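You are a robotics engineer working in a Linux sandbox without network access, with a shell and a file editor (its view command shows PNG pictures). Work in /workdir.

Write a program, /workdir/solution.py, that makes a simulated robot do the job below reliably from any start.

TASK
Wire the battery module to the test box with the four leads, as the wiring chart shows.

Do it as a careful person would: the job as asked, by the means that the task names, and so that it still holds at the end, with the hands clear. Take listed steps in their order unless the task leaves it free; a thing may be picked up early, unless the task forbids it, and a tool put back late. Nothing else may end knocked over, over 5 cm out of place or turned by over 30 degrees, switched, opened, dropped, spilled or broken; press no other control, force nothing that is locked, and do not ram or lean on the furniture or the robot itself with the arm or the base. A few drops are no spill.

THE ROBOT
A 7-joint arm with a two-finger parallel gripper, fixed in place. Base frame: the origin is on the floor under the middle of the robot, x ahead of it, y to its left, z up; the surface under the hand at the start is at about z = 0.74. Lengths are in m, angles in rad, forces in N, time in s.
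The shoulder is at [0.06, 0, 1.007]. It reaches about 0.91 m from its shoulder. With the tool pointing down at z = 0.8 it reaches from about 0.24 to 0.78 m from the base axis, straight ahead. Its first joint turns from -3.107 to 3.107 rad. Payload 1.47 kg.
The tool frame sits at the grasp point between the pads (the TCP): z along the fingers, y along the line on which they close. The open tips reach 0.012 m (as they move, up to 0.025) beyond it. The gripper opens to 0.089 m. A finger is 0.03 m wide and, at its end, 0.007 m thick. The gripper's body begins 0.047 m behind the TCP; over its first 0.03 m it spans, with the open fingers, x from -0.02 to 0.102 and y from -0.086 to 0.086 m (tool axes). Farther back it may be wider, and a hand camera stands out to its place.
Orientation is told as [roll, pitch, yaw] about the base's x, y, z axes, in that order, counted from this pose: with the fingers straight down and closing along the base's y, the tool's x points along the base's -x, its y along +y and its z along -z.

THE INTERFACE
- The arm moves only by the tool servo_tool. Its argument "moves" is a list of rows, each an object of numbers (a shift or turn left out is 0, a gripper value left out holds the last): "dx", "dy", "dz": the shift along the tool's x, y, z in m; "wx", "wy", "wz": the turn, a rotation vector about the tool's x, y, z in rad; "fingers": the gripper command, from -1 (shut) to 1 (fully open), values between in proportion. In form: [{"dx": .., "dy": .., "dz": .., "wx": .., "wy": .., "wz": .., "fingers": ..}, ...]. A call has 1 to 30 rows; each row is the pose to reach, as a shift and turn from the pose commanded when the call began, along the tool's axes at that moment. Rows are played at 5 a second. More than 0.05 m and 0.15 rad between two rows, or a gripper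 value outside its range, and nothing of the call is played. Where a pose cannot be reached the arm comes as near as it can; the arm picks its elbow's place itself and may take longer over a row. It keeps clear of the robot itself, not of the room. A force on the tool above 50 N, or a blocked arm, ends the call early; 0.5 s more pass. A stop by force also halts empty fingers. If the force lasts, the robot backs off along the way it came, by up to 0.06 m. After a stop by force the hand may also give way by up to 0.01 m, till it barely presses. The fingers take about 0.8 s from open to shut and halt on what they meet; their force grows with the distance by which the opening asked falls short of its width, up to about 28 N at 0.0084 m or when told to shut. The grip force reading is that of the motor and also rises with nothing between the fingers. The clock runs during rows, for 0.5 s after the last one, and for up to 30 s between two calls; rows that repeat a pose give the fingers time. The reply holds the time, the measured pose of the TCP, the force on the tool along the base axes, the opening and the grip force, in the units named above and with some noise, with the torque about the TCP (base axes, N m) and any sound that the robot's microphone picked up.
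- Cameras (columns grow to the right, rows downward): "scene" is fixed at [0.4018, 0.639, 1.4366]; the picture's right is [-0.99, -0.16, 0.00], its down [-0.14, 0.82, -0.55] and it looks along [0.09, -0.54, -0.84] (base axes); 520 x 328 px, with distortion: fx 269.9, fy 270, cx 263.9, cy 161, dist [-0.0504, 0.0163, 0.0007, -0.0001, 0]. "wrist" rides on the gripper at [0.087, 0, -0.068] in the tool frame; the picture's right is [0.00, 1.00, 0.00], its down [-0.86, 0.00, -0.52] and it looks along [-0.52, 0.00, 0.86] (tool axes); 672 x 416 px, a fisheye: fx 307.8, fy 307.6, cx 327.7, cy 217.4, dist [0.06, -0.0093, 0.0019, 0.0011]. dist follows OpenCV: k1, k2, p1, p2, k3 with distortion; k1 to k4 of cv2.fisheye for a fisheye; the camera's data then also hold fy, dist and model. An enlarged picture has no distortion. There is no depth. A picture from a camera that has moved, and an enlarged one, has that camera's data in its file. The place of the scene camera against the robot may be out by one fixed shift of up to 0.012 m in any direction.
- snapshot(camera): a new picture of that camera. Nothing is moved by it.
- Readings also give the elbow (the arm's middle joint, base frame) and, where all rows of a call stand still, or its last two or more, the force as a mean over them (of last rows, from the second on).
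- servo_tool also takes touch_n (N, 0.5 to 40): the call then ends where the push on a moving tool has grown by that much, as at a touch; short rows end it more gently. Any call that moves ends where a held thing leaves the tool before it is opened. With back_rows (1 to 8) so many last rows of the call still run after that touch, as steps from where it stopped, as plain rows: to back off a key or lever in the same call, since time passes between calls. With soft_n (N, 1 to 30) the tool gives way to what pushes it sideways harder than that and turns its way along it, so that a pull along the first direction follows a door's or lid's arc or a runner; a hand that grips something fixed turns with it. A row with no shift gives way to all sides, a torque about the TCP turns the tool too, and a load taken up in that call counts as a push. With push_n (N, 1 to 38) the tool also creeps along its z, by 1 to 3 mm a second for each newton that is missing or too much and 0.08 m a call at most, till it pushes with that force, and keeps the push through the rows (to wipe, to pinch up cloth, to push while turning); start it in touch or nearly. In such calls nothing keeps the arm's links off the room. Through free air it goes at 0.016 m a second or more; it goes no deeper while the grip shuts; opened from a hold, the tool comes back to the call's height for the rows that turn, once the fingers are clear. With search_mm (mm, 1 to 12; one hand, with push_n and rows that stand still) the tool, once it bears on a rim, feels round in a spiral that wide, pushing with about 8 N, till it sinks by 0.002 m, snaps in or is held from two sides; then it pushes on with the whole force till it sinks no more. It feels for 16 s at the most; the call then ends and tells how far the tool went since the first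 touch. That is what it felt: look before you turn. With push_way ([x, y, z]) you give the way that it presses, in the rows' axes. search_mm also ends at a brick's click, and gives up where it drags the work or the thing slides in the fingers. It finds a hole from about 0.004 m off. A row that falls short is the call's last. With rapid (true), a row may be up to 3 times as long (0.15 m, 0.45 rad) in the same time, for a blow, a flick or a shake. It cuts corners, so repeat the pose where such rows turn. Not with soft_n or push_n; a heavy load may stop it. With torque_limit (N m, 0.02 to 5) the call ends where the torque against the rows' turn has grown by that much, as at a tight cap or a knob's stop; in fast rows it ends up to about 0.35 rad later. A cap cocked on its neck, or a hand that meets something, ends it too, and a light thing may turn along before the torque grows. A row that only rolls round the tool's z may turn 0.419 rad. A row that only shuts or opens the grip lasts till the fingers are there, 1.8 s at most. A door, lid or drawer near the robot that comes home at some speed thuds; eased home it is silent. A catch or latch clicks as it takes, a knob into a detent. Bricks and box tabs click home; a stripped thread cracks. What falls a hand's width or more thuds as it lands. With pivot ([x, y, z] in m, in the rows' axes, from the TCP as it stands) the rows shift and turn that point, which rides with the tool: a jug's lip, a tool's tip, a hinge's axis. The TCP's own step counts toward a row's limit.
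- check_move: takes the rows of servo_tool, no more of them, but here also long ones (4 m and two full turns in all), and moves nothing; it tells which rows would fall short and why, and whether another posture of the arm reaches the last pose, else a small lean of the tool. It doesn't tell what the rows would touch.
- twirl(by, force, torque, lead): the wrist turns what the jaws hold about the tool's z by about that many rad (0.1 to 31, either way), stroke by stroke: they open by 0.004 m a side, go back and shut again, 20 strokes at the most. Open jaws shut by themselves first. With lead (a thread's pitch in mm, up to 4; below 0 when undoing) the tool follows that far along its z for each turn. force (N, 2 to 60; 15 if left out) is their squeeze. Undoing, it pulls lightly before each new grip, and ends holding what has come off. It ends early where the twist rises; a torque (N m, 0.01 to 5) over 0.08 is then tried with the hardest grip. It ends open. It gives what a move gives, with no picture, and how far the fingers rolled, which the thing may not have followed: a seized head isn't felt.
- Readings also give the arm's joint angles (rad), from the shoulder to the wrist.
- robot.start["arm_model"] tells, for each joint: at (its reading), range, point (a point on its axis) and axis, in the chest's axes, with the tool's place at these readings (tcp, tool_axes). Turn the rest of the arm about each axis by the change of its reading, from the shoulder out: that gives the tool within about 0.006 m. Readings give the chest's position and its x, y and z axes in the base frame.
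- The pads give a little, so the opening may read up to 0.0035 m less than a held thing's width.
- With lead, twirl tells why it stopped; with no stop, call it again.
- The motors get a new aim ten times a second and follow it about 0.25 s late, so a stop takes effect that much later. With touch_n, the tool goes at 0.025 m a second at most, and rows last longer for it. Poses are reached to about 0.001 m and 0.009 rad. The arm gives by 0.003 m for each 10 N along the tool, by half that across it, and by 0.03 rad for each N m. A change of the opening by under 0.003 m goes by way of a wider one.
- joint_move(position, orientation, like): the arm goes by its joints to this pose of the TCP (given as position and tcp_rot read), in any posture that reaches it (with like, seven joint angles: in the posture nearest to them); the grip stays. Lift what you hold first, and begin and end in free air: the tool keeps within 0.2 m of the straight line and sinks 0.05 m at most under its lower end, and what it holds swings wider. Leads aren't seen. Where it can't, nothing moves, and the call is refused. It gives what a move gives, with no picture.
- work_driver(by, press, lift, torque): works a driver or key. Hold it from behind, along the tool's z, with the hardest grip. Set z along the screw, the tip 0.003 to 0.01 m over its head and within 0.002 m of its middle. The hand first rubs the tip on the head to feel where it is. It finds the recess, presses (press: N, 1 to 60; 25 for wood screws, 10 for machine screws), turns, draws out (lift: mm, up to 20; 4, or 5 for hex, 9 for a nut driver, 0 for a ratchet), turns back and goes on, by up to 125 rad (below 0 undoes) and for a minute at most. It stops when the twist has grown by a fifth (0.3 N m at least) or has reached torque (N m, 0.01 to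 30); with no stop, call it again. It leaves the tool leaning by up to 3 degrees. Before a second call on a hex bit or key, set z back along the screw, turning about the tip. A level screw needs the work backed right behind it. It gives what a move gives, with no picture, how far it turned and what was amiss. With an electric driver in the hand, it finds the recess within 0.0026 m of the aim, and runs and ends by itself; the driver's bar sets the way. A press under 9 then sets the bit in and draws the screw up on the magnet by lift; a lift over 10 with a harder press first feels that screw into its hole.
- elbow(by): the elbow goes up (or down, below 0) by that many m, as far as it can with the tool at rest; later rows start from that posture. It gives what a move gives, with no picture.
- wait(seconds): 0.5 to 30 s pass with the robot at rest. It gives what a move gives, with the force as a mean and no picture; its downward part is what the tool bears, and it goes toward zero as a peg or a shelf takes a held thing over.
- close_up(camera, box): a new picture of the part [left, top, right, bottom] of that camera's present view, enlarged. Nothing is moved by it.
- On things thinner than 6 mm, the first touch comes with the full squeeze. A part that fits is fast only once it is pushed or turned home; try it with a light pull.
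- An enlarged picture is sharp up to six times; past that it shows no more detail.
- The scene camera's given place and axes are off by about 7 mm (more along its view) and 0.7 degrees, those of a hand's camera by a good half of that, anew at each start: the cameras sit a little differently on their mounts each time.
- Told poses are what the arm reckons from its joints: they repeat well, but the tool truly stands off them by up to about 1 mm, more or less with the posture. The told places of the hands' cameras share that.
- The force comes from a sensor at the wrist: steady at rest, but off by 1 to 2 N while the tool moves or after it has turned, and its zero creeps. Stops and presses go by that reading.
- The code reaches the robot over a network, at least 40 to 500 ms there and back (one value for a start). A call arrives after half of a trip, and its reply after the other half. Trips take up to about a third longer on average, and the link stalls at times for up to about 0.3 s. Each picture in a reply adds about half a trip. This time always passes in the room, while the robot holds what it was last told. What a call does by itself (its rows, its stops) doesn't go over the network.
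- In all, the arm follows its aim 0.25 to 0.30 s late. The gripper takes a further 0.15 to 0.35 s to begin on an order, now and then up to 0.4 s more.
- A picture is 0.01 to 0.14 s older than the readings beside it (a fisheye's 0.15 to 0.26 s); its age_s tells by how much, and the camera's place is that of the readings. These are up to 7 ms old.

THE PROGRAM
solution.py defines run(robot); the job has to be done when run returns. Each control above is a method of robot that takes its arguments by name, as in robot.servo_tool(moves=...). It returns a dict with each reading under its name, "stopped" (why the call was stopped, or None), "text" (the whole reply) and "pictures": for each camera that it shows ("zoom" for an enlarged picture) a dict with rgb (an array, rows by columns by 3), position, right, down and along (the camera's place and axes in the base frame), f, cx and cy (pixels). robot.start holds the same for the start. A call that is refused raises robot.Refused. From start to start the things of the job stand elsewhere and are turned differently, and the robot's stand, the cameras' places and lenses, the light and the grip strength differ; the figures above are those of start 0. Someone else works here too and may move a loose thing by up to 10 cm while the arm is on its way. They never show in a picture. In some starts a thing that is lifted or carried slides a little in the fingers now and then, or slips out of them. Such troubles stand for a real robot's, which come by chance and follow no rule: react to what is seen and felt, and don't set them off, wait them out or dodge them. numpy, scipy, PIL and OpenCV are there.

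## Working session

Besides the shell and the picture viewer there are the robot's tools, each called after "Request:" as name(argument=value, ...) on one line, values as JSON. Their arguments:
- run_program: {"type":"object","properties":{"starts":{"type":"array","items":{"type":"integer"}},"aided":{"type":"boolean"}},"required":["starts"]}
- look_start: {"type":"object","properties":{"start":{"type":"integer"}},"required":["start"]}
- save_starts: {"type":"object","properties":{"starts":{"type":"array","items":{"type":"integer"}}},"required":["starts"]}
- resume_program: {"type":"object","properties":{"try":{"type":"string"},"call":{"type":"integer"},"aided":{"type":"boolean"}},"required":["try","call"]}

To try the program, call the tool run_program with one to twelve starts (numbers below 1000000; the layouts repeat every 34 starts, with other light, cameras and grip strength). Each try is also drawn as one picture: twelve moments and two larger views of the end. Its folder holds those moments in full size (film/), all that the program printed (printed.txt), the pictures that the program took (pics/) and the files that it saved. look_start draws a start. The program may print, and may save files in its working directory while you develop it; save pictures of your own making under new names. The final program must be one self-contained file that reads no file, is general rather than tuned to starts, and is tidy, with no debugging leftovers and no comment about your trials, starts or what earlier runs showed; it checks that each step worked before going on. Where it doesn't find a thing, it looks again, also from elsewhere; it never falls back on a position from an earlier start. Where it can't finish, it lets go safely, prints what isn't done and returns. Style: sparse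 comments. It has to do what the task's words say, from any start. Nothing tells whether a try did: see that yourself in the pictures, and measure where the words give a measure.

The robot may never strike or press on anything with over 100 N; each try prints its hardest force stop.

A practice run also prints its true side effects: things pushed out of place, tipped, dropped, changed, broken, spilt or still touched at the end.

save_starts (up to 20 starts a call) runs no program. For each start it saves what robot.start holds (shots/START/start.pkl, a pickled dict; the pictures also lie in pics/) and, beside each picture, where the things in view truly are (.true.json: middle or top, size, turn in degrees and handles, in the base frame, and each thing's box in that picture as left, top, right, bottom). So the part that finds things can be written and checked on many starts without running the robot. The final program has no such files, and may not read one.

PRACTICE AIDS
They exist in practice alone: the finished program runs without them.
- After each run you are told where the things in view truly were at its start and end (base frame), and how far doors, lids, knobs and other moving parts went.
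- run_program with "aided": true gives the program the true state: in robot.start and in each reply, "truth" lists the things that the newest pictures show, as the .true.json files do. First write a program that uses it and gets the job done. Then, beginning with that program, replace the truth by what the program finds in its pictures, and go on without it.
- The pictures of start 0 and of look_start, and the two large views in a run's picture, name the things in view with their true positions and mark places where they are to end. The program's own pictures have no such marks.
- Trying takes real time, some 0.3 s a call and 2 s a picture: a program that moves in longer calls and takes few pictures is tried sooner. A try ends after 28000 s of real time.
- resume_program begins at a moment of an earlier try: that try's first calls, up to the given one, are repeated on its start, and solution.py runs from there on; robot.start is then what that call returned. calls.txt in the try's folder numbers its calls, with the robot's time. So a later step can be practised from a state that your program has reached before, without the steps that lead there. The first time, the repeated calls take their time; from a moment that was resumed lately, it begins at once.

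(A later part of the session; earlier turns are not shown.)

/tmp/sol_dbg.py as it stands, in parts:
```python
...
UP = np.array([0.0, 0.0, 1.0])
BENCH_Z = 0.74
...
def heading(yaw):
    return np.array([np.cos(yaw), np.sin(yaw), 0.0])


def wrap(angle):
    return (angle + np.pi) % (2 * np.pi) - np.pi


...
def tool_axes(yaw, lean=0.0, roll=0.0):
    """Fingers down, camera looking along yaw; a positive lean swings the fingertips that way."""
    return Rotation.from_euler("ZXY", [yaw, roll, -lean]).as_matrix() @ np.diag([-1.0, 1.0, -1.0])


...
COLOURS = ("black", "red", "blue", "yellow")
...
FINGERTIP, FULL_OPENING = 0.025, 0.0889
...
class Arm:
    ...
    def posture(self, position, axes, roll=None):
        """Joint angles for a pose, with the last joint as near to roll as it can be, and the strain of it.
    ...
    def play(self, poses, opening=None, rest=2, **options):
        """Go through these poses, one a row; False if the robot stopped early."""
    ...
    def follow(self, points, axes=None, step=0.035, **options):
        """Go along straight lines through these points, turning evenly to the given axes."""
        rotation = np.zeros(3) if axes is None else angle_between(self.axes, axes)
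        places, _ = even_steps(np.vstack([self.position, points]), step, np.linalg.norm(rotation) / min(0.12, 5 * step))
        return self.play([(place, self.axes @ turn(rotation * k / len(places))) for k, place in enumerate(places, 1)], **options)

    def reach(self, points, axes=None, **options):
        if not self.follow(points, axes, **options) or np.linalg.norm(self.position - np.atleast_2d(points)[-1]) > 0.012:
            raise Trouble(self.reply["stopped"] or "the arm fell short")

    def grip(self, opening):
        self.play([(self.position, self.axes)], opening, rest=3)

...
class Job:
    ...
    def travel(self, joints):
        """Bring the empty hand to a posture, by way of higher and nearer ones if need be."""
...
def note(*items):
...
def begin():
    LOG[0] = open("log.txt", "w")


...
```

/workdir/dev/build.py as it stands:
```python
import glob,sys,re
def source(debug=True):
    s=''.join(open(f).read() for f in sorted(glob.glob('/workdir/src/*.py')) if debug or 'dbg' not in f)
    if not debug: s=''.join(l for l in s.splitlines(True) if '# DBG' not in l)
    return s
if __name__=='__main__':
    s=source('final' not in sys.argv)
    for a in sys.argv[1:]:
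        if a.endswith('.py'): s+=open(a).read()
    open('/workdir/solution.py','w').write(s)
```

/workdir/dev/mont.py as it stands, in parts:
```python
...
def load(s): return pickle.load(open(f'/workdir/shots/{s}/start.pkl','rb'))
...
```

```bash
cd /workdir; cat src/b_units.py; sed -n 1,45p src/c_chart.py; cat dev/lib.py dev/log.sh dev/t_why.py dev/pics.py dev/t_det.py
```

```text
class Unit:
    """The module or the test box, placed by the middle of its socket row and the way into its panel."""

    def __init__(self, kind, middle, yaw):
        self.kind, self.middle, self.yaw = kind, np.array(middle, float), float(yaw)
        self.face = None

    @property
    def inward(self):
        return heading(self.yaw)

    @property
    def left(self):
        return heading(self.yaw + np.pi / 2)

    def at(self, left, up=0.0, inward=0.0):
        left, up, inward = (np.asarray(v, float)[..., None] for v in (left, up, inward))
        return self.middle + left * self.left + up * UP + inward * self.inward

    def sockets(self):
        return self.at(SOCKET_OFFSETS)

    def block(self):
        height = UNIT_HEIGHT[self.kind]
        return Block(self.at(0.0, height / 2 - SOCKET_HEIGHT, UNIT_DEPTH / 2), turn(self.yaw * UP),
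                     np.array([UNIT_DEPTH, UNIT_WIDTH, height]) / 2 + 0.001)


def find_units(view, chart):
    """Rows of four ringed holes: light rings on a dark panel are the module, dark on light the box."""
    spot = cv2.GaussianBlur(view.log, (0, 0), 2.2) - cv2.GaussianBlur(view.log, (0, 0), 0.9)
    rows, cols = np.nonzero((spot == ndimage.maximum_filter(spot, 3)) & (spot > 0.01))
    near = np.stack(np.meshgrid([-1, 0, 1], [-1, 0, 1]), -1).reshape(-1, 2) + np.c_[cols, rows][:, None]
    weight = np.nan_to_num(np.maximum(sample(spot, near) - 0.5 * spot[rows, cols][:, None], 0)) + 1e-9
    uv = (near * weight[..., None]).sum(1) / weight.sum(1)[:, None]
    holes = view.meet(uv, (BENCH_Z + SOCKET_HEIGHT) * UP, UP)
    keep = (chart.bench_margin(holes) > 0.03) & (holes[:, 0] < chart.origin[0] - 0.1)
    holes = holes[keep][np.argsort(-spot[rows, cols][keep])[:700]]
    span = holes[:, None] - holes[None]
    length = np.linalg.norm(span, axis=-1)
    first, last = np.nonzero((np.abs(length - np.ptp(SOCKET_OFFSETS)) < 0.009) & (span[..., 1] > 0.4 * length))
    if not len(first):
        return {}
    left = span[first, last] / length[first, last][:, None]
    centres = holes[first][:, None] - span[first, last][:, None] * np.linspace(0, 1, 4)[:, None]
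    angle = np.arange(8) * np.pi / 4
    ring = (left[:, None] * np.cos(angle)[:, None] + UP * np.sin(angle)[:, None])[:, None]
    hole = sample(view.log, view.project(centres))
    disc, outside = (sample(view.log, view.project(centres[:, :, None] + r * ring)) for r in (0.0058, 0.0122))
    disc, outside = np.sort(disc), np.sort(outside)
    depth = disc[..., 1] - hole
    contrast = {"module": (disc[..., 1] - outside[..., -2]) / 3, "box": outside[..., 1] - disc[..., -2]}
    found = {}
    for kind, step in contrast.items():
        marks = np.nan_to_num(np.minimum(step, depth), nan=-1.0)
        score = (marks.min(1) + marks.mean(1)) / 2
        best = np.argmax(score)
        note("unit", kind, score[best], marks[best].min(), centres[best].mean(0))  # DBG
        if marks[best].min() > 0.02 and score[best] > {"module": 0.24, "box": 0.06}[kind]:
            found[kind] = Unit(kind, centres[best].mean(0), np.arctan2(-left[best, 0], left[best, 1]))
    return found


def find_disc(view, unit, index, reach=0.004):
    """The pixel of a socket's middle, from the rim of its ring, or None."""
    sign = 1.0 if unit.kind == "box" else -1.0
    angle = np.linspace(0, 2 * np.pi, 72, endpoint=False)
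    way = np.c_[np.cos(angle), np.sin(angle)]
    radii = DISC_RADIUS + np.arange(-0.0024, 0.00241, 0.0001)
    grey = cv2.GaussianBlur(view.rgb.mean(2), (0, 0), 0.8)

    def look(image, places):
        return sample(image, view.project(unit.at(places[..., 0], places[..., 1])))

    steps = np.arange(-reach, reach + 1e-6, 0.0007)
    tries = np.stack(np.meshgrid(steps, steps), -1).reshape(-1, 1, 2) + [SOCKET_OFFSETS[index], 0.0]
    inner, outer = (look(view.log, tries + way[::3] * (DISC_RADIUS + d)) for d in (-0.0014, 0.0014))
    centre = tries[np.argmax(np.nan_to_num(np.clip(sign * (outer - inner), -0.2, 0.2)).mean(1)), 0]
    for _ in range(2):
        slope = np.nan_to_num(sign * np.diff(look(grey, centre + way[:, None] * radii[:, None]), axis=1))
        peak = ndimage.uniform_filter1d(slope, 3, axis=1).max(1, keepdims=True)
        weight = np.maximum(slope - 0.5 * peak, 0) + 1e-9
        rim = (weight * (radii[1:] + radii[:-1]) / 2).sum(1) / weight.sum(1)
        basis = np.c_[way, np.ones(len(way))]
        good = peak[:, 0] > 0.4 * np.percentile(peak, 75)
        for limit in (0.0008, 0.0004, 0.0003):
            if good.sum() < 40:
                return None
            fit = np.linalg.lstsq(basis[good], rim[good], rcond=None)[0]
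            good = np.abs(basis @ fit - rim) < limit
        centre = centre + fit[:2]
    if good.sum() < 45 or abs(fit[2] - DISC_RADIUS) > 0.0014:
        return None
    return view.project(unit.at(*centre))


def adjust(units, sightings, mount, free_mount):
    """Fit the units' places, and the camera's mount if asked, to (view, kind, socket, pixel) sightings."""
    start = np.concatenate([mount] + [[*unit.middle, unit.yaw] for unit in units])
    loose = np.array([0.003, 0.003, 0.007] + [0.006] * 3) * (1.0 if free_mount else 1e-4)

    def misfit(values):
        for k, unit in enumerate(units):
            unit.middle, unit.yaw = values[6 + 4 * k:9 + 4 * k].copy(), values[9 + 4 * k]
        places = {unit.kind: unit.sockets() for unit in units}
        for view in {s[0] for s in sightings}:
            view.remount(values[:6])
        errors = [np.cross(view.rays(pixel), places[kind][k] - view.origin) / 0.0008 for view, kind, k, pixel in sightings]
        heights = [np.arcsinh((unit.middle[2] - BENCH_Z - SOCKET_HEIGHT) / 0.001) for unit in units]
        return np.concatenate(errors + [heights, (values[:6] - (0 if free_mount else mount)) / loose])

    values = least_squares(misfit, start, x_scale=0.001, max_nfev=40).x
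    return values[:6], 0.0008 * np.sqrt(np.mean(misfit(values)[:3 * len(sightings)] ** 2))


def find_hole(view, unit, index):
    """A socket's hole on the panel's plane, seen from close by, or None."""
    grid = lattice(np.arange(-0.012, 0.012, 0.0002), np.arange(-0.012, 0.012, 0.0002))
    points = unit.at(SOCKET_OFFSETS[index] + grid[..., 0], grid[..., 1])
    shade = cv2.GaussianBlur(np.nan_to_num(sample(view.log, view.project(points))), (0, 0), 1.5)
    radius = np.linalg.norm(lattice(np.arange(-20, 21), np.arange(-20, 21)), axis=-1) * 0.0002
    ring, core = (radius > 0.003) & (radius < 0.004), radius < 0.0013
    contrast = (cv2.erode(shade, ring.astype(np.uint8)) - cv2.filter2D(shade, -1, core / core.sum()))[20:-20, 20:-20]
    row, col = np.unravel_index(np.argmax(contrast), contrast.shape)
    if contrast[row, col] < 0.25:
        return None
    around = shade[row:row + 41, col:col + 41]
    dark = (around < (np.median(around[ring]) + around[core].mean()) / 2) & (radius < 0.0035)
    return points[row:row + 41, col:col + 41][dark].mean(0)


LABEL_BAND = lattice(np.arange(-0.096, 0.097, 0.003), np.arange(0.011, 0.037, 0.004)).reshape(-1, 2)


def label_band(view, unit, poses):
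    """The lettering over the sockets, blurred, as it shows for each shift (inward, left) and turn of the unit."""
    blur = 0.0017 * view.focal[0] / np.linalg.norm(unit.middle - view.origin)
    image = np.where(view.free > 0, cv2.GaussianBlur(view.rgb.mean(2), (0, 0), blur), np.float32(np.nan))
    left, turned = LABEL_BAND[:, 0], poses[:, 2:]
    return sample(image, view.project(unit.at(poses[:, 1:2] + left * np.cos(turned), LABEL_BAND[:, 1],
                                              poses[:, :1] - left * np.sin(turned))))


def match_panel(view, unit, searches):
    """The shift and turn at which the unit's lettering fits best, and how well."""
    best = np.zeros(3)
    for far, step, angle, angle_step in searches:
        steps = np.arange(-far, far + 1e-6, step)
        poses = best + lattice(steps, steps, np.arange(-angle, angle + 1e-6, angle_step)).reshape(-1, 3)
        scores = []
        for part in np.array_split(poses, len(poses) // 4000 + 1):
            seen = label_band(view, unit, part)
            valid = ~np.isnan(seen + unit.face)
            count = valid.sum(1, keepdims=True) + 1e-9
            a, b = (np.where(valid, v - np.where(valid, v, 0).sum(1, keepdims=True) / count, 0) for v in (seen, unit.face))
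            scores.append((a * b).sum(1) / np.sqrt((a * a).sum(1) * (b * b).sum(1) + 1.0) * (valid.mean(1) > 0.35))
        scores = np.concatenate(scores)
        best = poses[np.argmax(scores)]
    return best, scores.max()


class Chart:
    """The wiring chart on its stand, placed by the middle of its lowest row. The stand is part of the bench."""

    SLOPE = 0.49
    ROWS = 0.051 * np.arange(4)
    BAR_END, WORD = 0.084, 0.152

    def __init__(self, x, y, yaw, rise=0.0):
        self.origin, self.level = np.array([x, y, BENCH_Z + 0.1325 + rise]), turn(yaw * UP)
        self.axes = self.level @ turn([0.0, self.SLOPE, 0.0])

    def at(self, left, up):
        return self.origin + np.stack(np.broadcast_arrays(0.0, left, up), -1) @ self.axes.T

    def on_bench(self, ahead, left, height=0.0):
        return self.origin * [1, 1, 0] + np.stack(np.broadcast_arrays(ahead, left, BENCH_Z + height), -1) @ self.level.T

    def bench_margin(self, points):
        """How far points lie inside the bench top's edges."""
        local = (points - self.on_bench(-0.13, 0.0)) @ self.level
        return np.min([0.337, 0.62] - np.abs(local[..., :2]), axis=-1)

    def blocks(self):
        feet = [Block(self.on_bench(0.04, y, 0.006), self.level, [0.078, 0.023, 0.008]) for y in (-0.17, 0.17)]
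        posts = [Block(self.on_bench(0.04, y, 0.09), self.level, [0.03, 0.012, 0.09]) for y in (-0.17, 0.17)]
        return [Block(self.at(0.0, 0.112) + 0.006 * self.axes[:, 0], self.axes, [0.01, 0.213, 0.152])] + feet + posts


def find_chart(view):
    """The chart's place from its four drawn leads, each darker than the paper around it, or None."""
    ink = cv2.GaussianBlur(np.log(view.rgb.min(2) + 6.0), (0, 0), 0.7)
    ink[view.free == 0] = np.nan
    marks = [(0, 0), (0.01, 0.005), (-0.01, -0.005), (0.01, -0.005), (-0.01, 0.005)]
    paper = [(0, 0.017), (0, -0.017), (0.021, 0), (-0.024, -0.011), (-0.06, -0.011)]
    model = Chart(0.0, 0.0, 0.0)
    points = np.array([[model.at(side * (Chart.BAR_END + left), row + up) for left, up in marks + paper]
                       for row in Chart.ROWS for side in (1, -1)])
    best, score = np.array([0.85, 0.0, 0.0]), 0.0
    for span, step in (([0.3, 0.35, 0.0], [0.008, 0.006, 1.0]), ([0.016, 0.008, 0.15], [0.002, 0.002, 0.025])):
        tries = best + lattice(*(np.arange(-a, a + 1e-6, b) for a, b in zip(span, step))).reshape(-1, 3)
        placed = np.einsum("tij,mpj->tmpi", turn(tries[:, 2:] * UP), points) + (tries * [1, 1, 0])[:, None, None]
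        shade = sample(ink, view.project(placed))
        bright, dark = shade[..., len(marks):], shade[..., :len(marks)]
import sys,pickle,json,glob,os,time
sys.path.insert(0,'/workdir/dev')
from build import source
from show import mont
from geo import pic
open('/tmp/sol_dbg.py','w').write(source())
exec(compile(source(),'/tmp/sol_dbg.py','exec'))
np.set_printoptions(precision=4,suppress=True,linewidth=200)
def bgr(a): return np.nan_to_num(a).clip(0,255).astype(np.uint8)[...,::-1].copy()
OUT='/workdir/dev/img/o.png'
class Run:
    def __init__(s,n):
        s.dir=sorted(glob.glob(f'/workdir/runs/{n}*'))[0] if not str(n).startswith('/') else n
        s.rec=pickle.load(open(s.dir+'/records.pkl','rb'))
        s.files=sorted((f for f in glob.glob(s.dir+'/pics/*.png') if not os.path.basename(f).startswith('000_')),key=lambda f:int(os.path.basename(f).split('_')[0]))
    def view(s,k,mount=None): return View(pic(s.files[k]),s.rec[k]['mount'] if mount is None else mount)
    def units(s,k): return {n:Unit(n,*v) for n,v in s.rec[k]['units'].items()}
    def chart(s,k): c=s.rec[k]['chart'];return Chart(c[0],c[1],0,c[2]-BENCH_Z-0.1325)
    def hand(s,k): r=s.rec[k];return [b.carried(r['position'],r['axes']).grown(0.002) for b in finger_blocks(r['opening'])]
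    def covered(s,k):
        v=s.view(k);U=s.units(k);r=s.rec[k]
        seats=[Plug(c,U[n].at(SOCKET_OFFSETS[r['wiring'][c,n]],0,-BODY[0]),turn(U[n].yaw*UP)).block() for c,n in r['plugged']]
        v.cover(s.hand(k)+[b.grown(0.002) for b in [u.block() for u in U.values()]+s.chart(k).blocks()+seats]);return v
    def held(s,k): r=s.rec[k];return Plug(*r['held']).carried(r['position'],r['axes'])
    def im(s,k,g=0.7):
        im=bgr(255*(s.view(k).rgb/255)**g);cv2.putText(im,str(k),(4,26),0,0.9,(0,255,255),2);return im
def outline(im,v,p,col=(0,255,0)):
    for u in v.project(p.place(p.outline(v)[0])): cv2.circle(im,tuple(np.round(u*4).astype(int).tolist()),6,col,-1,cv2.LINE_AA,2)
#!/bin/bash
# usage: log.sh RUNGLOB [pattern-to-drop]
for d in /workdir/runs/$1*; do echo "== $d"; awk '/^  \./{t=$2;next} /^PIC/{p=$2;next} {print "#"p,int(t)"s",$0}' $d/log.txt | grep -v " order \| chart \| unit \| wiring \| hole \[-\?0\. \| s in \[${2:+\|$2}" | sed 's/np.float64//g; s/ 0\.7465\]/]/g; s/3\.141592653589793/pi/g; s/\([0-9]\.[0-9]\{4\}\)[0-9]*/\1/g; s/0\.\([0-9]\)/.\1/g; s/ free [^(N]*/ /; s/, /,/g; s/held \([a-z]*\) \[[^]]*\]/held \1/; s/  */ /g' | cut -c1-${W:-170}; done
exec(open('/workdir/dev/lib.py').read())
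class FakeRobot:
    def __init__(s,n): s.start=pickle.load(open(f'/workdir/shots/{n}/start.pkl','rb'))
def planner(r,k,n):
    P=Planner(Arm(FakeRobot(n%34)));P.units.update(r.units(k));P.chart=r.chart(k);rec=r.rec[k]
    P.seats=[(kind,rec['wiring'][c,kind]) for c,kind in rec['plugged']];return P
if __name__=='__main__' and len(sys.argv)>1:
    r=Run(sys.argv[1]);k=int(sys.argv[2]);P=planner(r,k,int(sys.argv[1].split('start')[1]));c,kind=sys.argv[3:5]
    o=Overhead(r.covered(k),r.chart(k));pl=o.plugs();u=P.units[kind];i=r.rec[k]['wiring'][c,kind]
    for p in pl:
      if p.colour==c:
        print(p.centre,np.degrees(p.yaw))
        for lean in (0.38,0.28,0.18,0.08,-0.06):
            g=Grasp(p,0.0,lean,0.0,0.008,0.024,0.0)
            pos,ax=seat_pose(g.held,u,i)
            print(lean,'crowd',P.crowding(g,pl),'post',[(round(x[1],2),round(x[2],2)) for x in P.postures(g)],'room',round(hand_clearance(pos,ax,RELEASE,P.blocks()),4),
              [[(lambda f:f and (round(f[0][6],2),round(f[1],2)))(P.arm.posture(pp,ax,roll)) for pp in (pos,pos-0.085*u.inward+0.04*UP)] for roll in (2,-2)])
exec(open('/workdir/dev/lib.py').read())
r=Run(sys.argv[1]);mont([r.im(int(k)) for k in sys.argv[4:]],OUT,int(sys.argv[2]),int(sys.argv[3]))
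exec(open('/workdir/dev/lib.py').read())
r=Run(sys.argv[1]);ims=[]
for k in map(int,sys.argv[2:]):
    v=r.covered(k);t=time.time();o=Overhead(v,r.chart(k));t1=time.time();P=o.plugs();t2=time.time()
    print(k,f'{t1-t:.1f} {t2-t1:.1f}',*[f"{p.colour}{p.centre.round(3)} {np.degrees(p.yaw):.0f} t{p.trust:.1f} q{p.quality:.2f};" for p in P])
    im=r.im(k,1)
    for p in P: outline(im,v,p)
    m=bgr(o.rgb)//2;m[~o.known]//=3
    for c,col in zip(COLOURS,((255,255,255),(0,0,255),(255,80,0),(0,255,255))): m=np.maximum(m,(o.maps[c][...,None]*col).astype(np.uint8))
    m=m[::-1,::-1];f=min(330/m.shape[0],400/m.shape[1])
    ims+=[cv2.resize(im,None,fx=330/im.shape[0],fy=330/im.shape[0],interpolation=cv2.INTER_AREA),cv2.resize(m,None,fx=f,fy=f,interpolation=cv2.INTER_AREA)]
mont(ims,OUT,4)
```

```bash
cd /workdir; python3 dev/build.py; for s in 36 41 54 58 62 63 67; do W=130 dev/log.sh 014_start$s " scan\| in \[\| trace \| held \| hole \| grasp \| pushed \| mount \| check \| panel " ; done | cut -c1-130 | head -150
```

```text
== /workdir/runs/014_start36
#11 50s CHOICE black module [.673 .1895] (pi,-.06,.0,.008,.024,.0) 1.099 False
#12 70s lay (array([.6413,.3058,.7465 ]),(.4449),(.0422))
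#13 86s CHOICE black module [.6497 .307] (.0,.18,.0,.008,.024,.0) .2069 True
#15 141s TROUBLE the arm fell short
#17 160s CHOICE black module [.4325 -.0033] (.0,.18,.0,.008,.02,-.002) .4308 True
#19 200s CHOICE black box [.6924 .1485] (pi,-.06,.0,.012,.024,.0) 1.338 False
#20 222s lay (array([.6413,.3058,.7465 ]),(.4449),(.0379))
#21 239s CHOICE black box [.6363 .3021] (.0,.08,.0,.004,.024,.0) .749 True
#23 302s CHOICE red module [.7091 .346] (.0,.18,.0,.008,.024,.0) .0222 True
#25 357s CHOICE red box [.7118 .3905] (.0,.08,.15,.008,.024,.0) .3806 True
#28 422s CHOICE blue box [.7609 -.3348] (.0,.18,-.15,.008,.024,.0) .7439 True
#34 508s CHOICE blue module [.7434 -.3831] (.0,.28,.0,.004,.024,.0) .6165 True
#36 582s CHOICE yellow box [.6879 -.4185] (.0,.18,.0,.008,.024,.0) .4952 True
#38 647s CHOICE yellow module [.6875 -.3742] (.0,.18,.0,.008,.024,.0) .5509 True
== /workdir/runs/014_start41
#11 50s CHOICE black module [.5353 .3164] (.0,.18,.0,.008,.024,.0) .3042 True
#13 106s CHOICE black box [.5429 .2725] (.0,.18,-.15,.008,.02,.002) 1.063 True
#18 182s CHOICE black box [.4615 -.117] (.0,.38,.0,.004,.02,-.002) 1.053 True
#20 247s CHOICE red module [.5437 .4195] (.0,.18,.0,.008,.024,.0) .0260 True
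#22 303s CHOICE red box [.5224 .381] (.0,.18,.0,.008,.024,.0) .4544 True
#25 374s CHOICE blue box [.6599 -.4382] (.0,.18,.0,.008,.024,.0) .0222 True
#27 430s CHOICE blue module [.6565 -.4842] (.0,.18,.0,.008,.024,.0) .1984 True
#29 495s CHOICE yellow box [.5591 -.3511] (.0,.18,.0,.008,.02,-.002) .1622 True
#31 548s CHOICE yellow module [.5854 -.3337] (.0,-.06,.15,.008,.02,-.002) .9736 True
== /workdir/runs/014_start54
#11 50s CHOICE black module [.7126 .2481] (.0,.08,-.15,.008,.024,.0) .4435 True
#13 114s CHOICE black box [.7315 .2078] (pi,-.06,.0,.008,.024,.0) 1.09 False
#14 137s lay (array([.6599,.2592,.7465 ]),(.6742),(-.2842))
#15 152s CHOICE black box [.6586 .2596] (pi,-.06,.0,.008,.024,.0) 1.09 False
#16 172s lay (array([.6599,.2592,.7465 ]),(.6742),(-.2847))
#17 185s CHOICE black box [.6594 .2592] (.0,.08,-.3,.004,.024,.0) .9118 True
#20 239s TROUBLE the socket for the black lead is not in sight
#22 254s CHOICE black box [.4939 -.1718] (.0,.08,-.15,.008,.024,.0) .5056 True
#24 299s CHOICE red module [.5814 .3327] (.0,.18,.0,.008,.024,.0) .2279 True
#26 357s CHOICE red box [.5931 .2893] (.0,.18,.0,.008,.024,.0) .2344 True
#30 432s CHOICE red box [.4638 -.0317] (.0,.18,.0,.008,.024,.0) .2344 True
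#36 504s FETCH blue end [.666 -.5332] pinch [.5914 -.546 .7425] .145 (.0,.3,.0,.0,.024,.0) .8845 slack .0567 .0767 goal [.488 -.37
#37 566s CHOICE blue box [.5659 -.3929] (.0,.18,.0,.008,.02,-.002) .3057 True
#43 636s FETCH blue end [.6731 -.5713] pinch [.619 -.551 .7425] -.4481 (.0,.3,.0,.0,.024,.0) .611 slack .0388 .0588 goal [.488 -.3
#44 687s CHOICE blue module [.5405 -.3964] (.0,.18,.0,.008,.024,.0) .1159 True
#45 694s TROUBLE the blue plug is not where it was seen
#46 700s CHOICE blue module [.54 -.3965] (.0,.18,.0,.008,.024,.0) .1036 True
#48 755s CHOICE yellow box [.7536 -.4121] (.0,.38,.0,.004,.024,.0) .7396 True
#54 836s FETCH yellow end [.7528 -.4573] pinch [.7118 -.4514 .7426] -.2033 (.0,.3,.0,.0,.024,.0) .3921 slack .0224 .0424 goal [.48
#55 884s CHOICE yellow module [.5257 -.4151] (.0,.18,.0,.008,.024,.0) .2753 True
== /workdir/runs/014_start58
#12 62s CHOICE black module [.7739 .3133] (.0,.28,.0,.004,.024,.0) .3514 True
#18 146s FETCH black end [.7578 .2553] pinch [.5839 .2199 .7432] .1306 (.0,.0,.0,.0,.024,.0) 2.703 slack .4479 .2662 goal [.4757 -
#20 207s CHOICE black box [.538 .1074] (.0,.18,.0,.008,.024,.0) .2199 True
#22 256s CHOICE red module [.6045 .4042] (.0,.18,.0,.008,.024,.0) .1808 True
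#24 316s CHOICE red box [.6121 .3594] (.0,.18,.0,.008,.024,.0) .3295 True
#27 395s CHOICE blue box [.6727 -.3798] (.0,.18,.0,.008,.024,.0) .0267 True
#29 453s CHOICE blue module [.6778 -.4231] (.0,.18,.0,.008,.024,.0) .2985 True
#35 544s FETCH yellow end [.8454 -.2962] pinch [.6685 -.3137 .8377] .7643 (.0,.15,.0,.0,.024,.0) 3.823 slack .3559 .2996 goal [.47
#37 650s CHOICE yellow module [.524 .2804] (.0,.18,.0,.008,.024,.0) .0393 True
#38 659s TROUBLE there is no room to take the yellow plug
#43 689s FETCH yellow end [.5287 .3004] pinch [.4984 .3664 .7427] 1.496 (.0,.0,.0,.0,.024,.0) 1.073 slack .1752 .1091 goal [.5059 
#43 715s TROUBLE the yellow cable was missed
#48 737s FETCH yellow end [.5287 .3004] pinch [.4826 .3525 .7443] -1.153 (.0,.0,.0,.0,.024,.0) .7822 slack .1276 .1045 goal [.5359
#48 762s TROUBLE the yellow cable was missed
#53 784s FETCH yellow end [.5287 .3004] pinch [.5016 .3325 .7432] -1.1 (.0,.0,.0,.0,.024,.0) .1574 slack .0233 .0433 goal [.506 .1
#54 826s CHOICE yellow module [.5265 .2408] (.0,.18,.0,.008,.024,.0) .0222 True
#55 848s TROUBLE the yellow plug was missed
#56 848s CHOICE yellow module [.5287 .2391] (.0,.18,.0,.008,.024,.0) .0222 True
#59 878s TROUBLE the socket for the yellow lead is not in sight
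#61 895s CHOICE yellow module [.5693 .1755] (.0,.18,.0,.008,.024,.0) .0222 True
#64 940s CHOICE yellow box [.567 .1004] (.0,.08,.15,.004,.024,.0) .9788 True
#67 992s CHOICE yellow box [.5302 .0528] (.0,.08,.0,.008,.024,.0) .3524 True
#70 1053s CHOICE yellow box [.5227 -.1181] (.0,.18,.0,.008,.024,.0) .2422 True
#71 1067s TROUBLE the yellow plug is not where it was seen
#72 1073s CHOICE yellow box [.5103 -.1264] (.0,.18,.0,.008,.024,.0) .2422 True
#73 1099s TROUBLE the yellow plug was missed
#75 1109s CHOICE yellow box [.5138 -.1232] (.0,.18,.0,.008,.024,.0) .2422 True
#76 1139s TROUBLE the yellow plug was missed
#82 1170s FETCH yellow end [.5177 -.1235] pinch [.4811 .0036 .7492] -1.336 (.0,.0,.0,.0,.024,.0) 1.205 slack .198 .1984 goal [.536
#83 1210s CHOICE yellow box [.5302 .0456] (.0,.18,.0,.008,.024,.0) .2506 True
== /workdir/runs/014_start62
#11 61s CHOICE black module [.658 .2678] (.0,.18,.0,.008,.024,.0) .3003 True
#13 122s CHOICE black box [.6389 .2282] (.0,.18,.0,.008,.024,.0) .4357 True
#16 201s CHOICE red module [.6022 .3906] (.0,.18,.0,.008,.024,.0) .0467 True
#18 262s CHOICE red box [.617 .4245] (.0,.18,.0,.008,.024,.0) .3047 True
#21 346s CHOICE blue box [.542 -.4749] (.0,.18,.0,.008,.024,.0) .0222 True
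#23 402s CHOICE blue module [.5282 -.4319] (.0,.18,.0,.008,.024,.0) .1887 True
#26 476s CHOICE yellow box [.6379 -.4032] (.0,.18,.0,.008,.024,.0) .0222 True
#32 556s CHOICE yellow module [.5957 -.3613] (.0,.08,.3,.004,.02,-.002) 1.336 True
== /workdir/runs/014_start63
#11 58s CHOICE black module [.7084 .2753] (.0,.18,.0,.008,.024,.0) .4665 True
#13 133s CHOICE black box [.7068 .2318] (.0,.18,.0,.008,.024,.0) .3187 True
#14 146s TROUBLE the black plug is not where it was seen
#15 152s CHOICE black box [.6262 .1801] (.0,.08,-.15,.008,.024,.0) .9422 True
#17 222s CHOICE red module [.5965 .3341] (.0,.18,.0,.008,.024,.0) .4106 True
#19 287s CHOICE red box [.581 .2929] (.0,.08,.0,.004,.024,.0) .3659 True
#22 371s CHOICE blue box [.5251 -.552] (.0,.18,.0,.008,.024,.0) .0222 True
#24 423s CHOICE blue module [.5328 -.5087] (.0,.18,.0,.008,.024,.0) .0222 True
#26 482s CHOICE yellow box [.6373 -.4389] (.0,.08,.15,.008,.024,.0) .3806 True
#32 560s FETCH yellow end [.6351 -.3985] pinch [.4683 -.3397 .7425] -.3974 (pi,-.15,.0,.0,.024,.0) 1.103 slack .1634 .1834 goal [.
#33 602s CHOICE yellow module [.4973 -.4728] (.0,.18,.0,.008,.024,.0) .5125 True
== /workdir/runs/014_start67
#6 23s TROUBLE the sockets of the box are unclear
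#19 78s CHOICE black module [.688 .2069] (pi,-.06,.0,.008,.024,.0) 1.09 False
#20 100s lay (array([.6366,.3278,.7465 ]),(.1755),(.3625))
#21 118s CHOICE black module [.66 .3306] (.0,-.06,.0,.008,.02,-.002) .8085 True
#25 216s CHOICE black box [.6466 .2627] (pi,-.06,.0,.008,.024,.0) 1.09 False
#26 238s lay (array([.6366,.3278,.7465 ]),(.1755),(.3630))
#27 252s CHOICE black box [.6324 .3274] (pi,-.06,.0,.008,.024,.0) 1.09 False
#28 272s lay (array([.5769,.3880,.7465 ]),(.8921),(-.2654))
#29 288s CHOICE black box [.575 .3868] (.0,.08,.0,.008,.024,.0) .4289 True
#31 354s CHOICE red module [.6999 .4155] (.0,.18,.0,.008,.024,.0) .1556 True
#33 419s CHOICE red box [.6957 .4594] (.0,.28,.0,.004,.024,.0) .2111 True
#34 428s TROUBLE the red plug is not where it was seen
#35 433s CHOICE red box [.6292 .4296] (.0,.18,.0,.008,.024,.0) .0548 True
#37 499s CHOICE blue box [.5953 -.4302] (.0,.18,.0,.008,.024,.0) .1238 True
#39 558s CHOICE blue module [.6139 -.4691] (.0,.18,.0,.008,.024,.0) .0527 True
#42 638s CHOICE yellow box [.7805 -.3155] (.0,.28,.0,.004,.024,.0) .4668 True
#44 700s TROUBLE the arm fell short
#46 716s CHOICE yellow box [.4748 -.1145] (.0,.18,.0,.008,.024,.0) .2588 True
#48 763s CHOICE yellow module [.7775 -.3591] (.0,.38,.0,.004,.024,.0) .9868 True
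```

```bash
cd /workdir; python3 dev/t_det.py 014_start55 16 18 20 22
```

```text
16 0.0 0.2 black[0.614 0.055 0.746] 108 t4.3 q0.78;
18 0.0 0.0
20 0.0 0.1
22 0.0 0.0
```

View /workdir/dev/img/o.png

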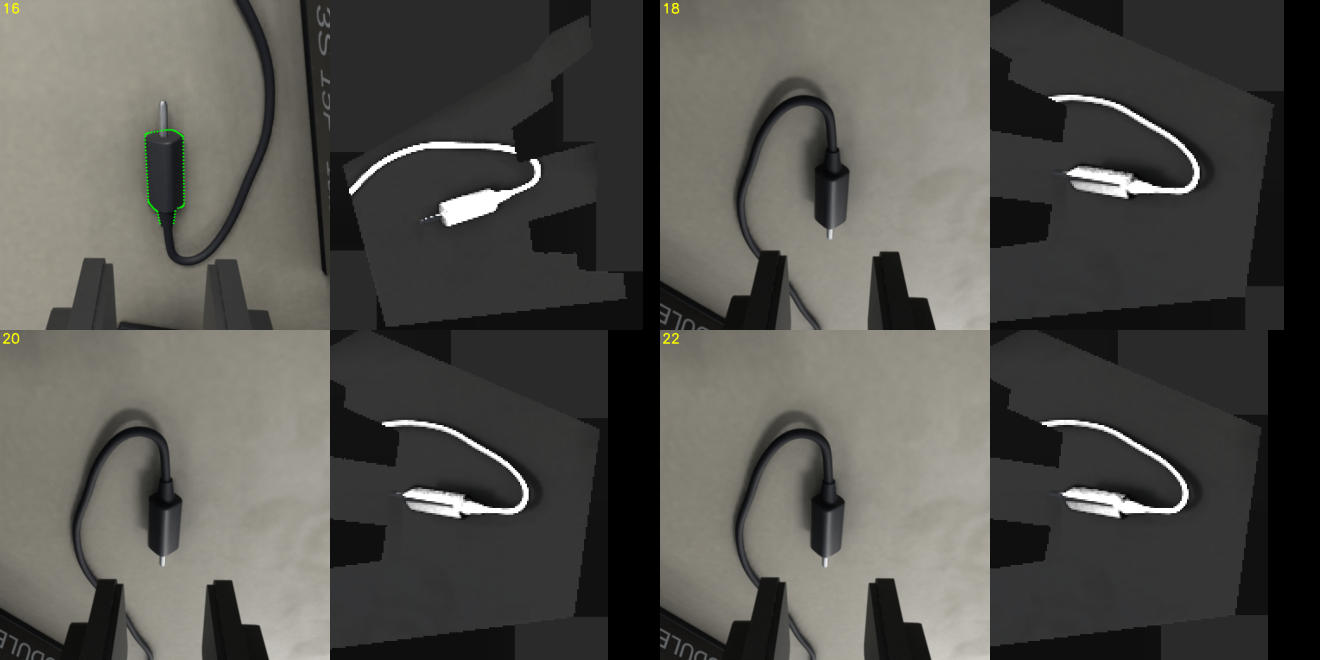

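```bash
cd /workdir; W=150 dev/log.sh 014_start55 " in \[\| trace \| held \| hole \| pushed \| mount \| check \| panel " | head -40; grep -h "^check\|^panel" runs/014_start{36,41,54}/log.txt | cut -c1-110 | head -40
```

```text
== /workdir/runs/014_start55
#9 48s scan blue[ .787 -.312] -8 t4.8 q1.00; blue[ .778 -.355] -10 t4.8 q1.00; yellow[ .809 -.181] -23 t4.1 q.89; yellow[ .788 -.22 ] -24 t4.1 q1.00;
#10 52s scan red[.624 .433] 5 t3.6 q.78; red[.627 .39 ] 7 t3.9 q.90; blue[ .777 -.354] -12 t4.6 q.98; blue[ .786 -.312] -16 t4.6 q.97; yellow[ .808 -.
#11 59s scan red[.623 .392] 2 t4.7 q.94; red[.62 .437] 3 t4.6 q1.00; red[.888 .583] 169 t3.4 q.58; black[.792 .379] -29 t4.2 q.93; black[.77 .341] -30
#11 59s CHOICE black module [.77 .3409] (.0,.28,.15,.004,.02,.002) 1.155 True
#12 71s scan black[.792 .379] -30 t4.4 q.79; black[.77 .341] -30 t4.8 q1.00;
#12 71s grasp [.7699 .3408] -3.24 ((.0,.28,.15,.004,.02,.002),1.16,True)
#12 112s TROUBLE the hand met something
#13 122s scan black[.613 .056] 106 t4.3 q.82;
#15 131s CHOICE black module [.6126 .0557] (pi,-.06,.15,.004,.024,.0) 1.415 False
#16 146s scan black[.614 .055] 108 t4.3 q.78;
#16 146s grasp [.6136 .0546] 107.8 ((pi,-.06,.15,.004,.024,.0),1.4199,False)
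#16 157s lay (array([.5344,.0678,.7465 ]),(.7262),(-.6350))
#17 170s scan black[.535 .068] 82 t4.6 q.94;
#17 170s CHOICE black module [.5345 .0675] (.0,.18,.0,.008,.024,.0) .0222 True
#18 183s scan
#18 183s TROUBLE the black plug is not where it was seen
#19 187s scan black[.534 .068] 82 t4.4 q.95;
#19 187s CHOICE black module [.5335 .0677] (.0,.18,.0,.008,.024,.0) .0222 True
#20 197s scan
#20 197s TROUBLE the black plug is not where it was seen
#21 202s scan black[.534 .067] 82 t4.4 q.94;
#21 202s CHOICE black module [.5336 .067] (.0,.18,.0,.008,.024,.0) .0222 True
#22 211s scan
#22 211s TROUBLE the black plug is not where it was seen
#23 216s scan black[.533 .068] 81 t4.4 q.95;
#23 216s CHOICE red module [.6204 .4366] (.0,.18,.0,.008,.024,.0) .5581 True
#24 228s scan red[.623 .392] 3 t4.8 q1.00; red[.621 .435] 3 t4.8 q1.00;
#24 228s grasp [.6207 .4355] 3.161 ((.0,.18,.0,.008,.024,.0),.56,True)
#25 275s CHOICE red box [.6228 .3917] (.0,.18,.0,.008,.024,.0) .279 True
#26 289s scan red[.653 .379] 60 t4.6 q1.00;
#26 289s grasp [.6534 .3786] 59.85 ((.0,.18,.0,.008,.024,.0),.09,True)
#27 301s scan red[.654 .378] 61 t4.6 q1.00;
#27 301s grasp [.6536 .3783] 61.38 ((.0,.18,.0,.008,.024,.0),.09,True)
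#28 348s CHOICE blue box [.7772 -.3543] (.0,.28,.0,.004,.024,.0) .2111 True
#29 359s scan blue[ .787 -.31 ] -12 t4.8 q1.00; blue[ .778 -.353] -12 t4.8 q1.00;
#29 359s grasp [.7779 -.353] -11.89 ((.0,.28,.0,.004,.024,.0),.21,True)
#30 397s TROUBLE the arm fell short
#31 407s scan blue[ .562 -.21 ] 10 t4.5 q.95;
#32 410s CHOICE blue box [.5624 -.2095] (.0,.28,.0,.004,.024,.0) .2111 True
panel module [-0.0015 -0.0005 -0.005] 0.9767
panel module [-0.002 0. -0.01] 0.7865
check black module [-0.001 0.0004 -0.0002] 0.6744 None
check red module [-0.0012 0.0007 0.0001] 0.8837 None
check blue module [-0.0021 0.0003 0.] 0.814 None
check yellow module [-0.0012 0.0007 0.0002] 0.8706 None
panel box [-0.001 -0.001 0.] 0.7861
check black box [-0.0002 0.0004 -0.] 0.7093 None
check red box [0.0004 0.0002 -0.0001] 0.9419 None
check blue box [-0.0005 -0.0002 -0.] 0.8621 None
check yellow box [-0.0005 0.0001 -0.0003] 0.9884 None
panel box [-0.0005 -0.0005 0.005] 0.8861
panel box [0. 0. 0.] 0.8102
check black box [0.0012 0.0001 0.0001] 0.8023 None
check red box [0.0006 0.0008 -0.] 0.977 None
check blue box [0.0011 0.0006 -0.0001] 0.9884 None
check yellow box [0.0012 0.0006 -0.0002] 0.9535 None
panel module [0.001 -0.0005 0.] 0.9764
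check black module [0.0017 -0.0002 -0.0001] 0.7442 None
check red module [0.0015 0.0001 0.0001] 0.9535 None
check blue module [0.0014 0.0002 0.0001] 0.9535 None
check yellow module [0.0016 0.0004 0.] 0.9294 None
panel box [-0.001 -0.0005 -0.005] 0.9382
panel box [-0.0005 -0.0005 0.] 0.8987
panel box [-0.001 -0.0005 -0.005] 0.8833
check black box [0.0003 -0.0002 0.0002] 0.8706 None
check red box [-0.0005 -0.0001 0.0002] 0.9884 None
check blue box [0.0003 0. -0.0005] 0.9767 None
check yellow box [0.0003 0.0001 -0.0006] 0.9647 None
panel module [-0.001 -0.001 0.] 0.9677
check black module [-0.0001 -0.0002 -0.0002] 0.7442 None
check red module [-0.0009 -0.0001 0.0001] 0.908 None
check blue module [-0.0013 0.0001 0.] 0.8571 None
check yellow module [-0.0003 0.0002 0.] 0.9419 None
```

```bash
cd /workdir; cat dev/build.py; cat dev/ed.py; python3 - <<'E'
import json,glob
for n in (7,):
    t=json.load(open(glob.glob(f'/workdir/shots/{n}/pics/*scene*.true.json')[0]))
    print(json.dumps(t)[:1800])
E
```

```text
import glob,sys,re
def source(debug=True):
    s=''.join(open(f).read() for f in sorted(glob.glob('/workdir/src/*.py')) if debug or 'dbg' not in f)
    if not debug: s=''.join(l for l in s.splitlines(True) if '# DBG' not in l)
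    return s
if __name__=='__main__':
    s=source('final' not in sys.argv)
    for a in sys.argv[1:]:
        if a.endswith('.py'): s+=open(a).read()
    open('/workdir/solution.py','w').write(s)

def edit(p,*pairs):
    p='/workdir/src/'+p;s=open(p).read()
    for a,b in pairs:
        assert a in s,(p,a[:60])
        s=s.replace(a,b)
    open(p,'w').write(s)
def between(p,a,b,new):
    p='/workdir/src/'+p;s=open(p).read();i=s.index(a);j=s.index(b,i) if b else len(s)
    open(p,'w').write(s[:i]+new+s[j:])
{"time_s": 0.0, "things": [{"name": "red test lead", "centre": [0.407, 0.475, 0.742], "corners": [[0.306, 0.513, 0.742], [0.504, 0.392, 0.746], [0.527, 0.43, 0.746], [0.325, 0.544, 0.742]], "top_z": 0.746, "box": [287, 51, 330, 64]}, {"name": "red test plug", "centre": [0.548, 0.417, 0.746], "size": [0.013, 0.013, 0.054], "yaw": -121.0, "tilt": 90, "foot_top_z": [0.74, 0.753], "box": [329, 58, 339, 63]}, {"name": "red test plug", "centre": [0.526, 0.379, 0.746], "size": [0.013, 0.013, 0.054], "yaw": -121.0, "tilt": 90, "foot_top_z": [0.74, 0.753], "box": [327, 63, 336, 67]}, {"name": "black test lead", "centre": [0.393, 0.27, 0.742], "corners": [[0.287, 0.277, 0.742], [0.292, 0.234, 0.742], [0.522, 0.268, 0.746], [0.515, 0.311, 0.746]], "top_z": 0.746, "box": [290, 72, 337, 88]}, {"name": "black test plug", "centre": [0.54, 0.315, 0.746], "size": [0.013, 0.013, 0.054], "yaw": -81.0, "tilt": 90, "foot_top_z": [0.74, 0.753], "box": [334, 70, 343, 74]}, {"name": "black test plug", "centre": [0.547, 0.272, 0.746], "size": [0.013, 0.013, 0.054], "yaw": -81.0, "tilt": 90, "foot_top_z": [0.74, 0.753]}, {"name": "yellow test lead", "centre": [0.43, -0.332, 0.743], "corners": [[0.324, -0.337, 0.742], [0.545, -0.356, 0.746], [0.565, -0.331, 0.746], [0.329, -0.295, 0.742]], "top_z":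 0.747, "box": [330, 178, 398, 197]}, {"name": "yellow test plug", "centre": [0.589, -0.335, 0.746], "size": [0.013, 0.013, 0.054], "yaw": -100.0, "tilt": 90, "foot_top_z": [0.74, 0.753], "box": [398, 180, 413, 185]}, {"name": "yellow test plug", "centre": [0.57, -0.353, 0.747], "size": [0.013, 0.013, 0.054], "yaw": -82.0, "tilt": 90, "foot_top_z": [0.74, 0.753], "box": [396, 184, 409, 190]}, {"name": "blue test lead", "centre": [0.516, -0.415, 0.744], "corners": [[0.407, -0.396, 0.749], [0.634, -0.477,
```

```bash
cd /workdir; cat > dev/x_nudge.py <<'E'


def run(robot):
    begin()
    job = Job(robot); arm = job.arm
    def plugs(colour):
        r = robot.snapshot(camera="wrist")
        t = r["truth"]; t = t["things"] if isinstance(t, dict) else t
        return [(np.array(x["centre"]), np.radians(x["yaw"] + 90), x["tilt"]) for x in t if x["name"] == colour + " test plug"]
    t = robot.start["truth"]; t = t["things"] if isinstance(t, dict) else t
    first = {c: [np.array(x["centre"]) for x in t if x["name"] == c + " test plug"] for c in COLOURS}
    place = max(first["red"], key=lambda p: p[1])
    arm.grip(0.0)
    for rel, lean, way, force in ((0, 0.0, 1.57, 3), (0, 0.3, 3.14, 3), (0, 0.3, 0.0, 2), (-1.57, 0.3, 1.57, 3), (1.57, 0.3, -1.57, 5), (0, 0.55, 3.14, 3), (0, 0.3, 1.57, 6)):
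        try:
            axes = tool_axes(np.arctan2(place[1], place[0]) + 0.3)
            job.travel(arm.posture(place + 0.15 * UP, axes, arm.joints[6])[0])
            c, yaw, tilt = min(plugs("red"), key=lambda p: np.linalg.norm(p[0] - place))
            c = c + 0.001 * heading(yaw)
            axes = tool_axes(yaw + rel, lean)
            top = c * [1, 1, 0] + (BENCH_Z + 0.013) * UP
            edge = np.array([0.015 if lean else 0.0, 0, FINGERTIP])
            pos = top - axes @ edge
            options = [f for roll in (2, -2) if (f := arm.posture(pos + 0.08 * UP, axes, roll))]
            job.travel(min(options, key=lambda f: f[1])[0])
            arm.reach(pos + 0.01 * UP, axes, step=0.02, rest=1)
            arm.follow(pos - 0.004 * UP, step=0.002, touch_n=2, rest=0)
            note("touch", arm.position - pos)
            down = (-UP @ arm.axes).tolist()
            arm.play([(arm.position, arm.axes)], rest=3, push_n=force, push_way=down)
            p0 = arm.position
            arm.follow(arm.position + 0.05 * heading(yaw + way), step=0.004, push_n=force, push_way=down)
            p1 = arm.position
            arm.follow(arm.position + 0.1 * UP, rest=0)
            place = c + (p1 - p0) * [1, 1, 0]
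            c2, yaw2, tilt2 = min(plugs("red"), key=lambda p: np.linalg.norm(p[0] - place))
            note("RESULT", rel, lean, way, force, "tool", p1 - p0, "plug", c2 - c, np.degrees(wrap(yaw2 - yaw)), tilt2)
            place = c2
        except Exception:
            note("ERR", __import__("traceback").format_exc())
E
python3 dev/build.py dev/x_nudge.py
```

```text
(no output)
```

Request:
run_program(starts=[7], aided=true)

```text
start 7: the program ran to its end; ended at 154 s after 74 calls; force stops 0; side effects: none; picture: runs/015_start7/film.png
truly, at the start (base frame, m): red test lead middle [0.407, 0.475, 0.742]; red test plug middle [0.548, 0.417, 0.746], turned -121.0 degrees; red test plug middle [0.526, 0.379, 0.746], turned -121.0 degrees; black test lead middle [0.393, 0.27, 0.742]; black test plug middle [0.54, 0.315, 0.746], turned -81.0 degrees; black test plug middle [0.547, 0.272, 0.746], turned -81.0 degrees; yellow test lead middle [0.43, -0.332, 0.743]; yellow test plug middle [0.589, -0.335, 0.746], turned -100.0 degrees; yellow test plug middle [0.57, -0.353, 0.747], turned -82.0 degrees; blue test lead middle [0.516, -0.415, 0.744]; blue test plug middle [0.661, -0.441, 0.746], turned -104.0 degrees; blue test plug middle [0.657, -0.486, 0.746], turned -113.0 degrees; test box middle [0.57, -0.162, 0.798], turned -89.0 degrees; battery module middle [0.583, 0.106, 0.784], turned -82.0 degrees
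truly, at the end (base frame, m): red test lead middle [0.405, 0.476, 0.742]; red test plug middle [0.555, 0.426, 0.746], turned -113.0 degrees; red test plug middle [0.517, 0.375, 0.746], turned -123.0 degrees; black test lead middle [0.393, 0.27, 0.742]; black test plug middle [0.54, 0.315, 0.746], turned -81.0 degrees; black test plug middle [0.547, 0.272, 0.746], turned -81.0 degrees; yellow test lead middle [0.43, -0.332, 0.743]; yellow test plug middle [0.589, -0.335, 0.746], turned -100.0 degrees; yellow test plug middle [0.57, -0.353, 0.747], turned -82.0 degrees; blue test lead middle [0.516, -0.415, 0.744]; blue test plug middle [0.661, -0.441, 0.746], turned -104.0 degrees; blue test plug middle [0.657, -0.486, 0.746], turned -113.0 degrees; notepad middle [0.82, 0.39, 0.744], turned -3.0 degrees; battery module middle [0.583, 0.106, 0.784], turned -82.0 degrees
```

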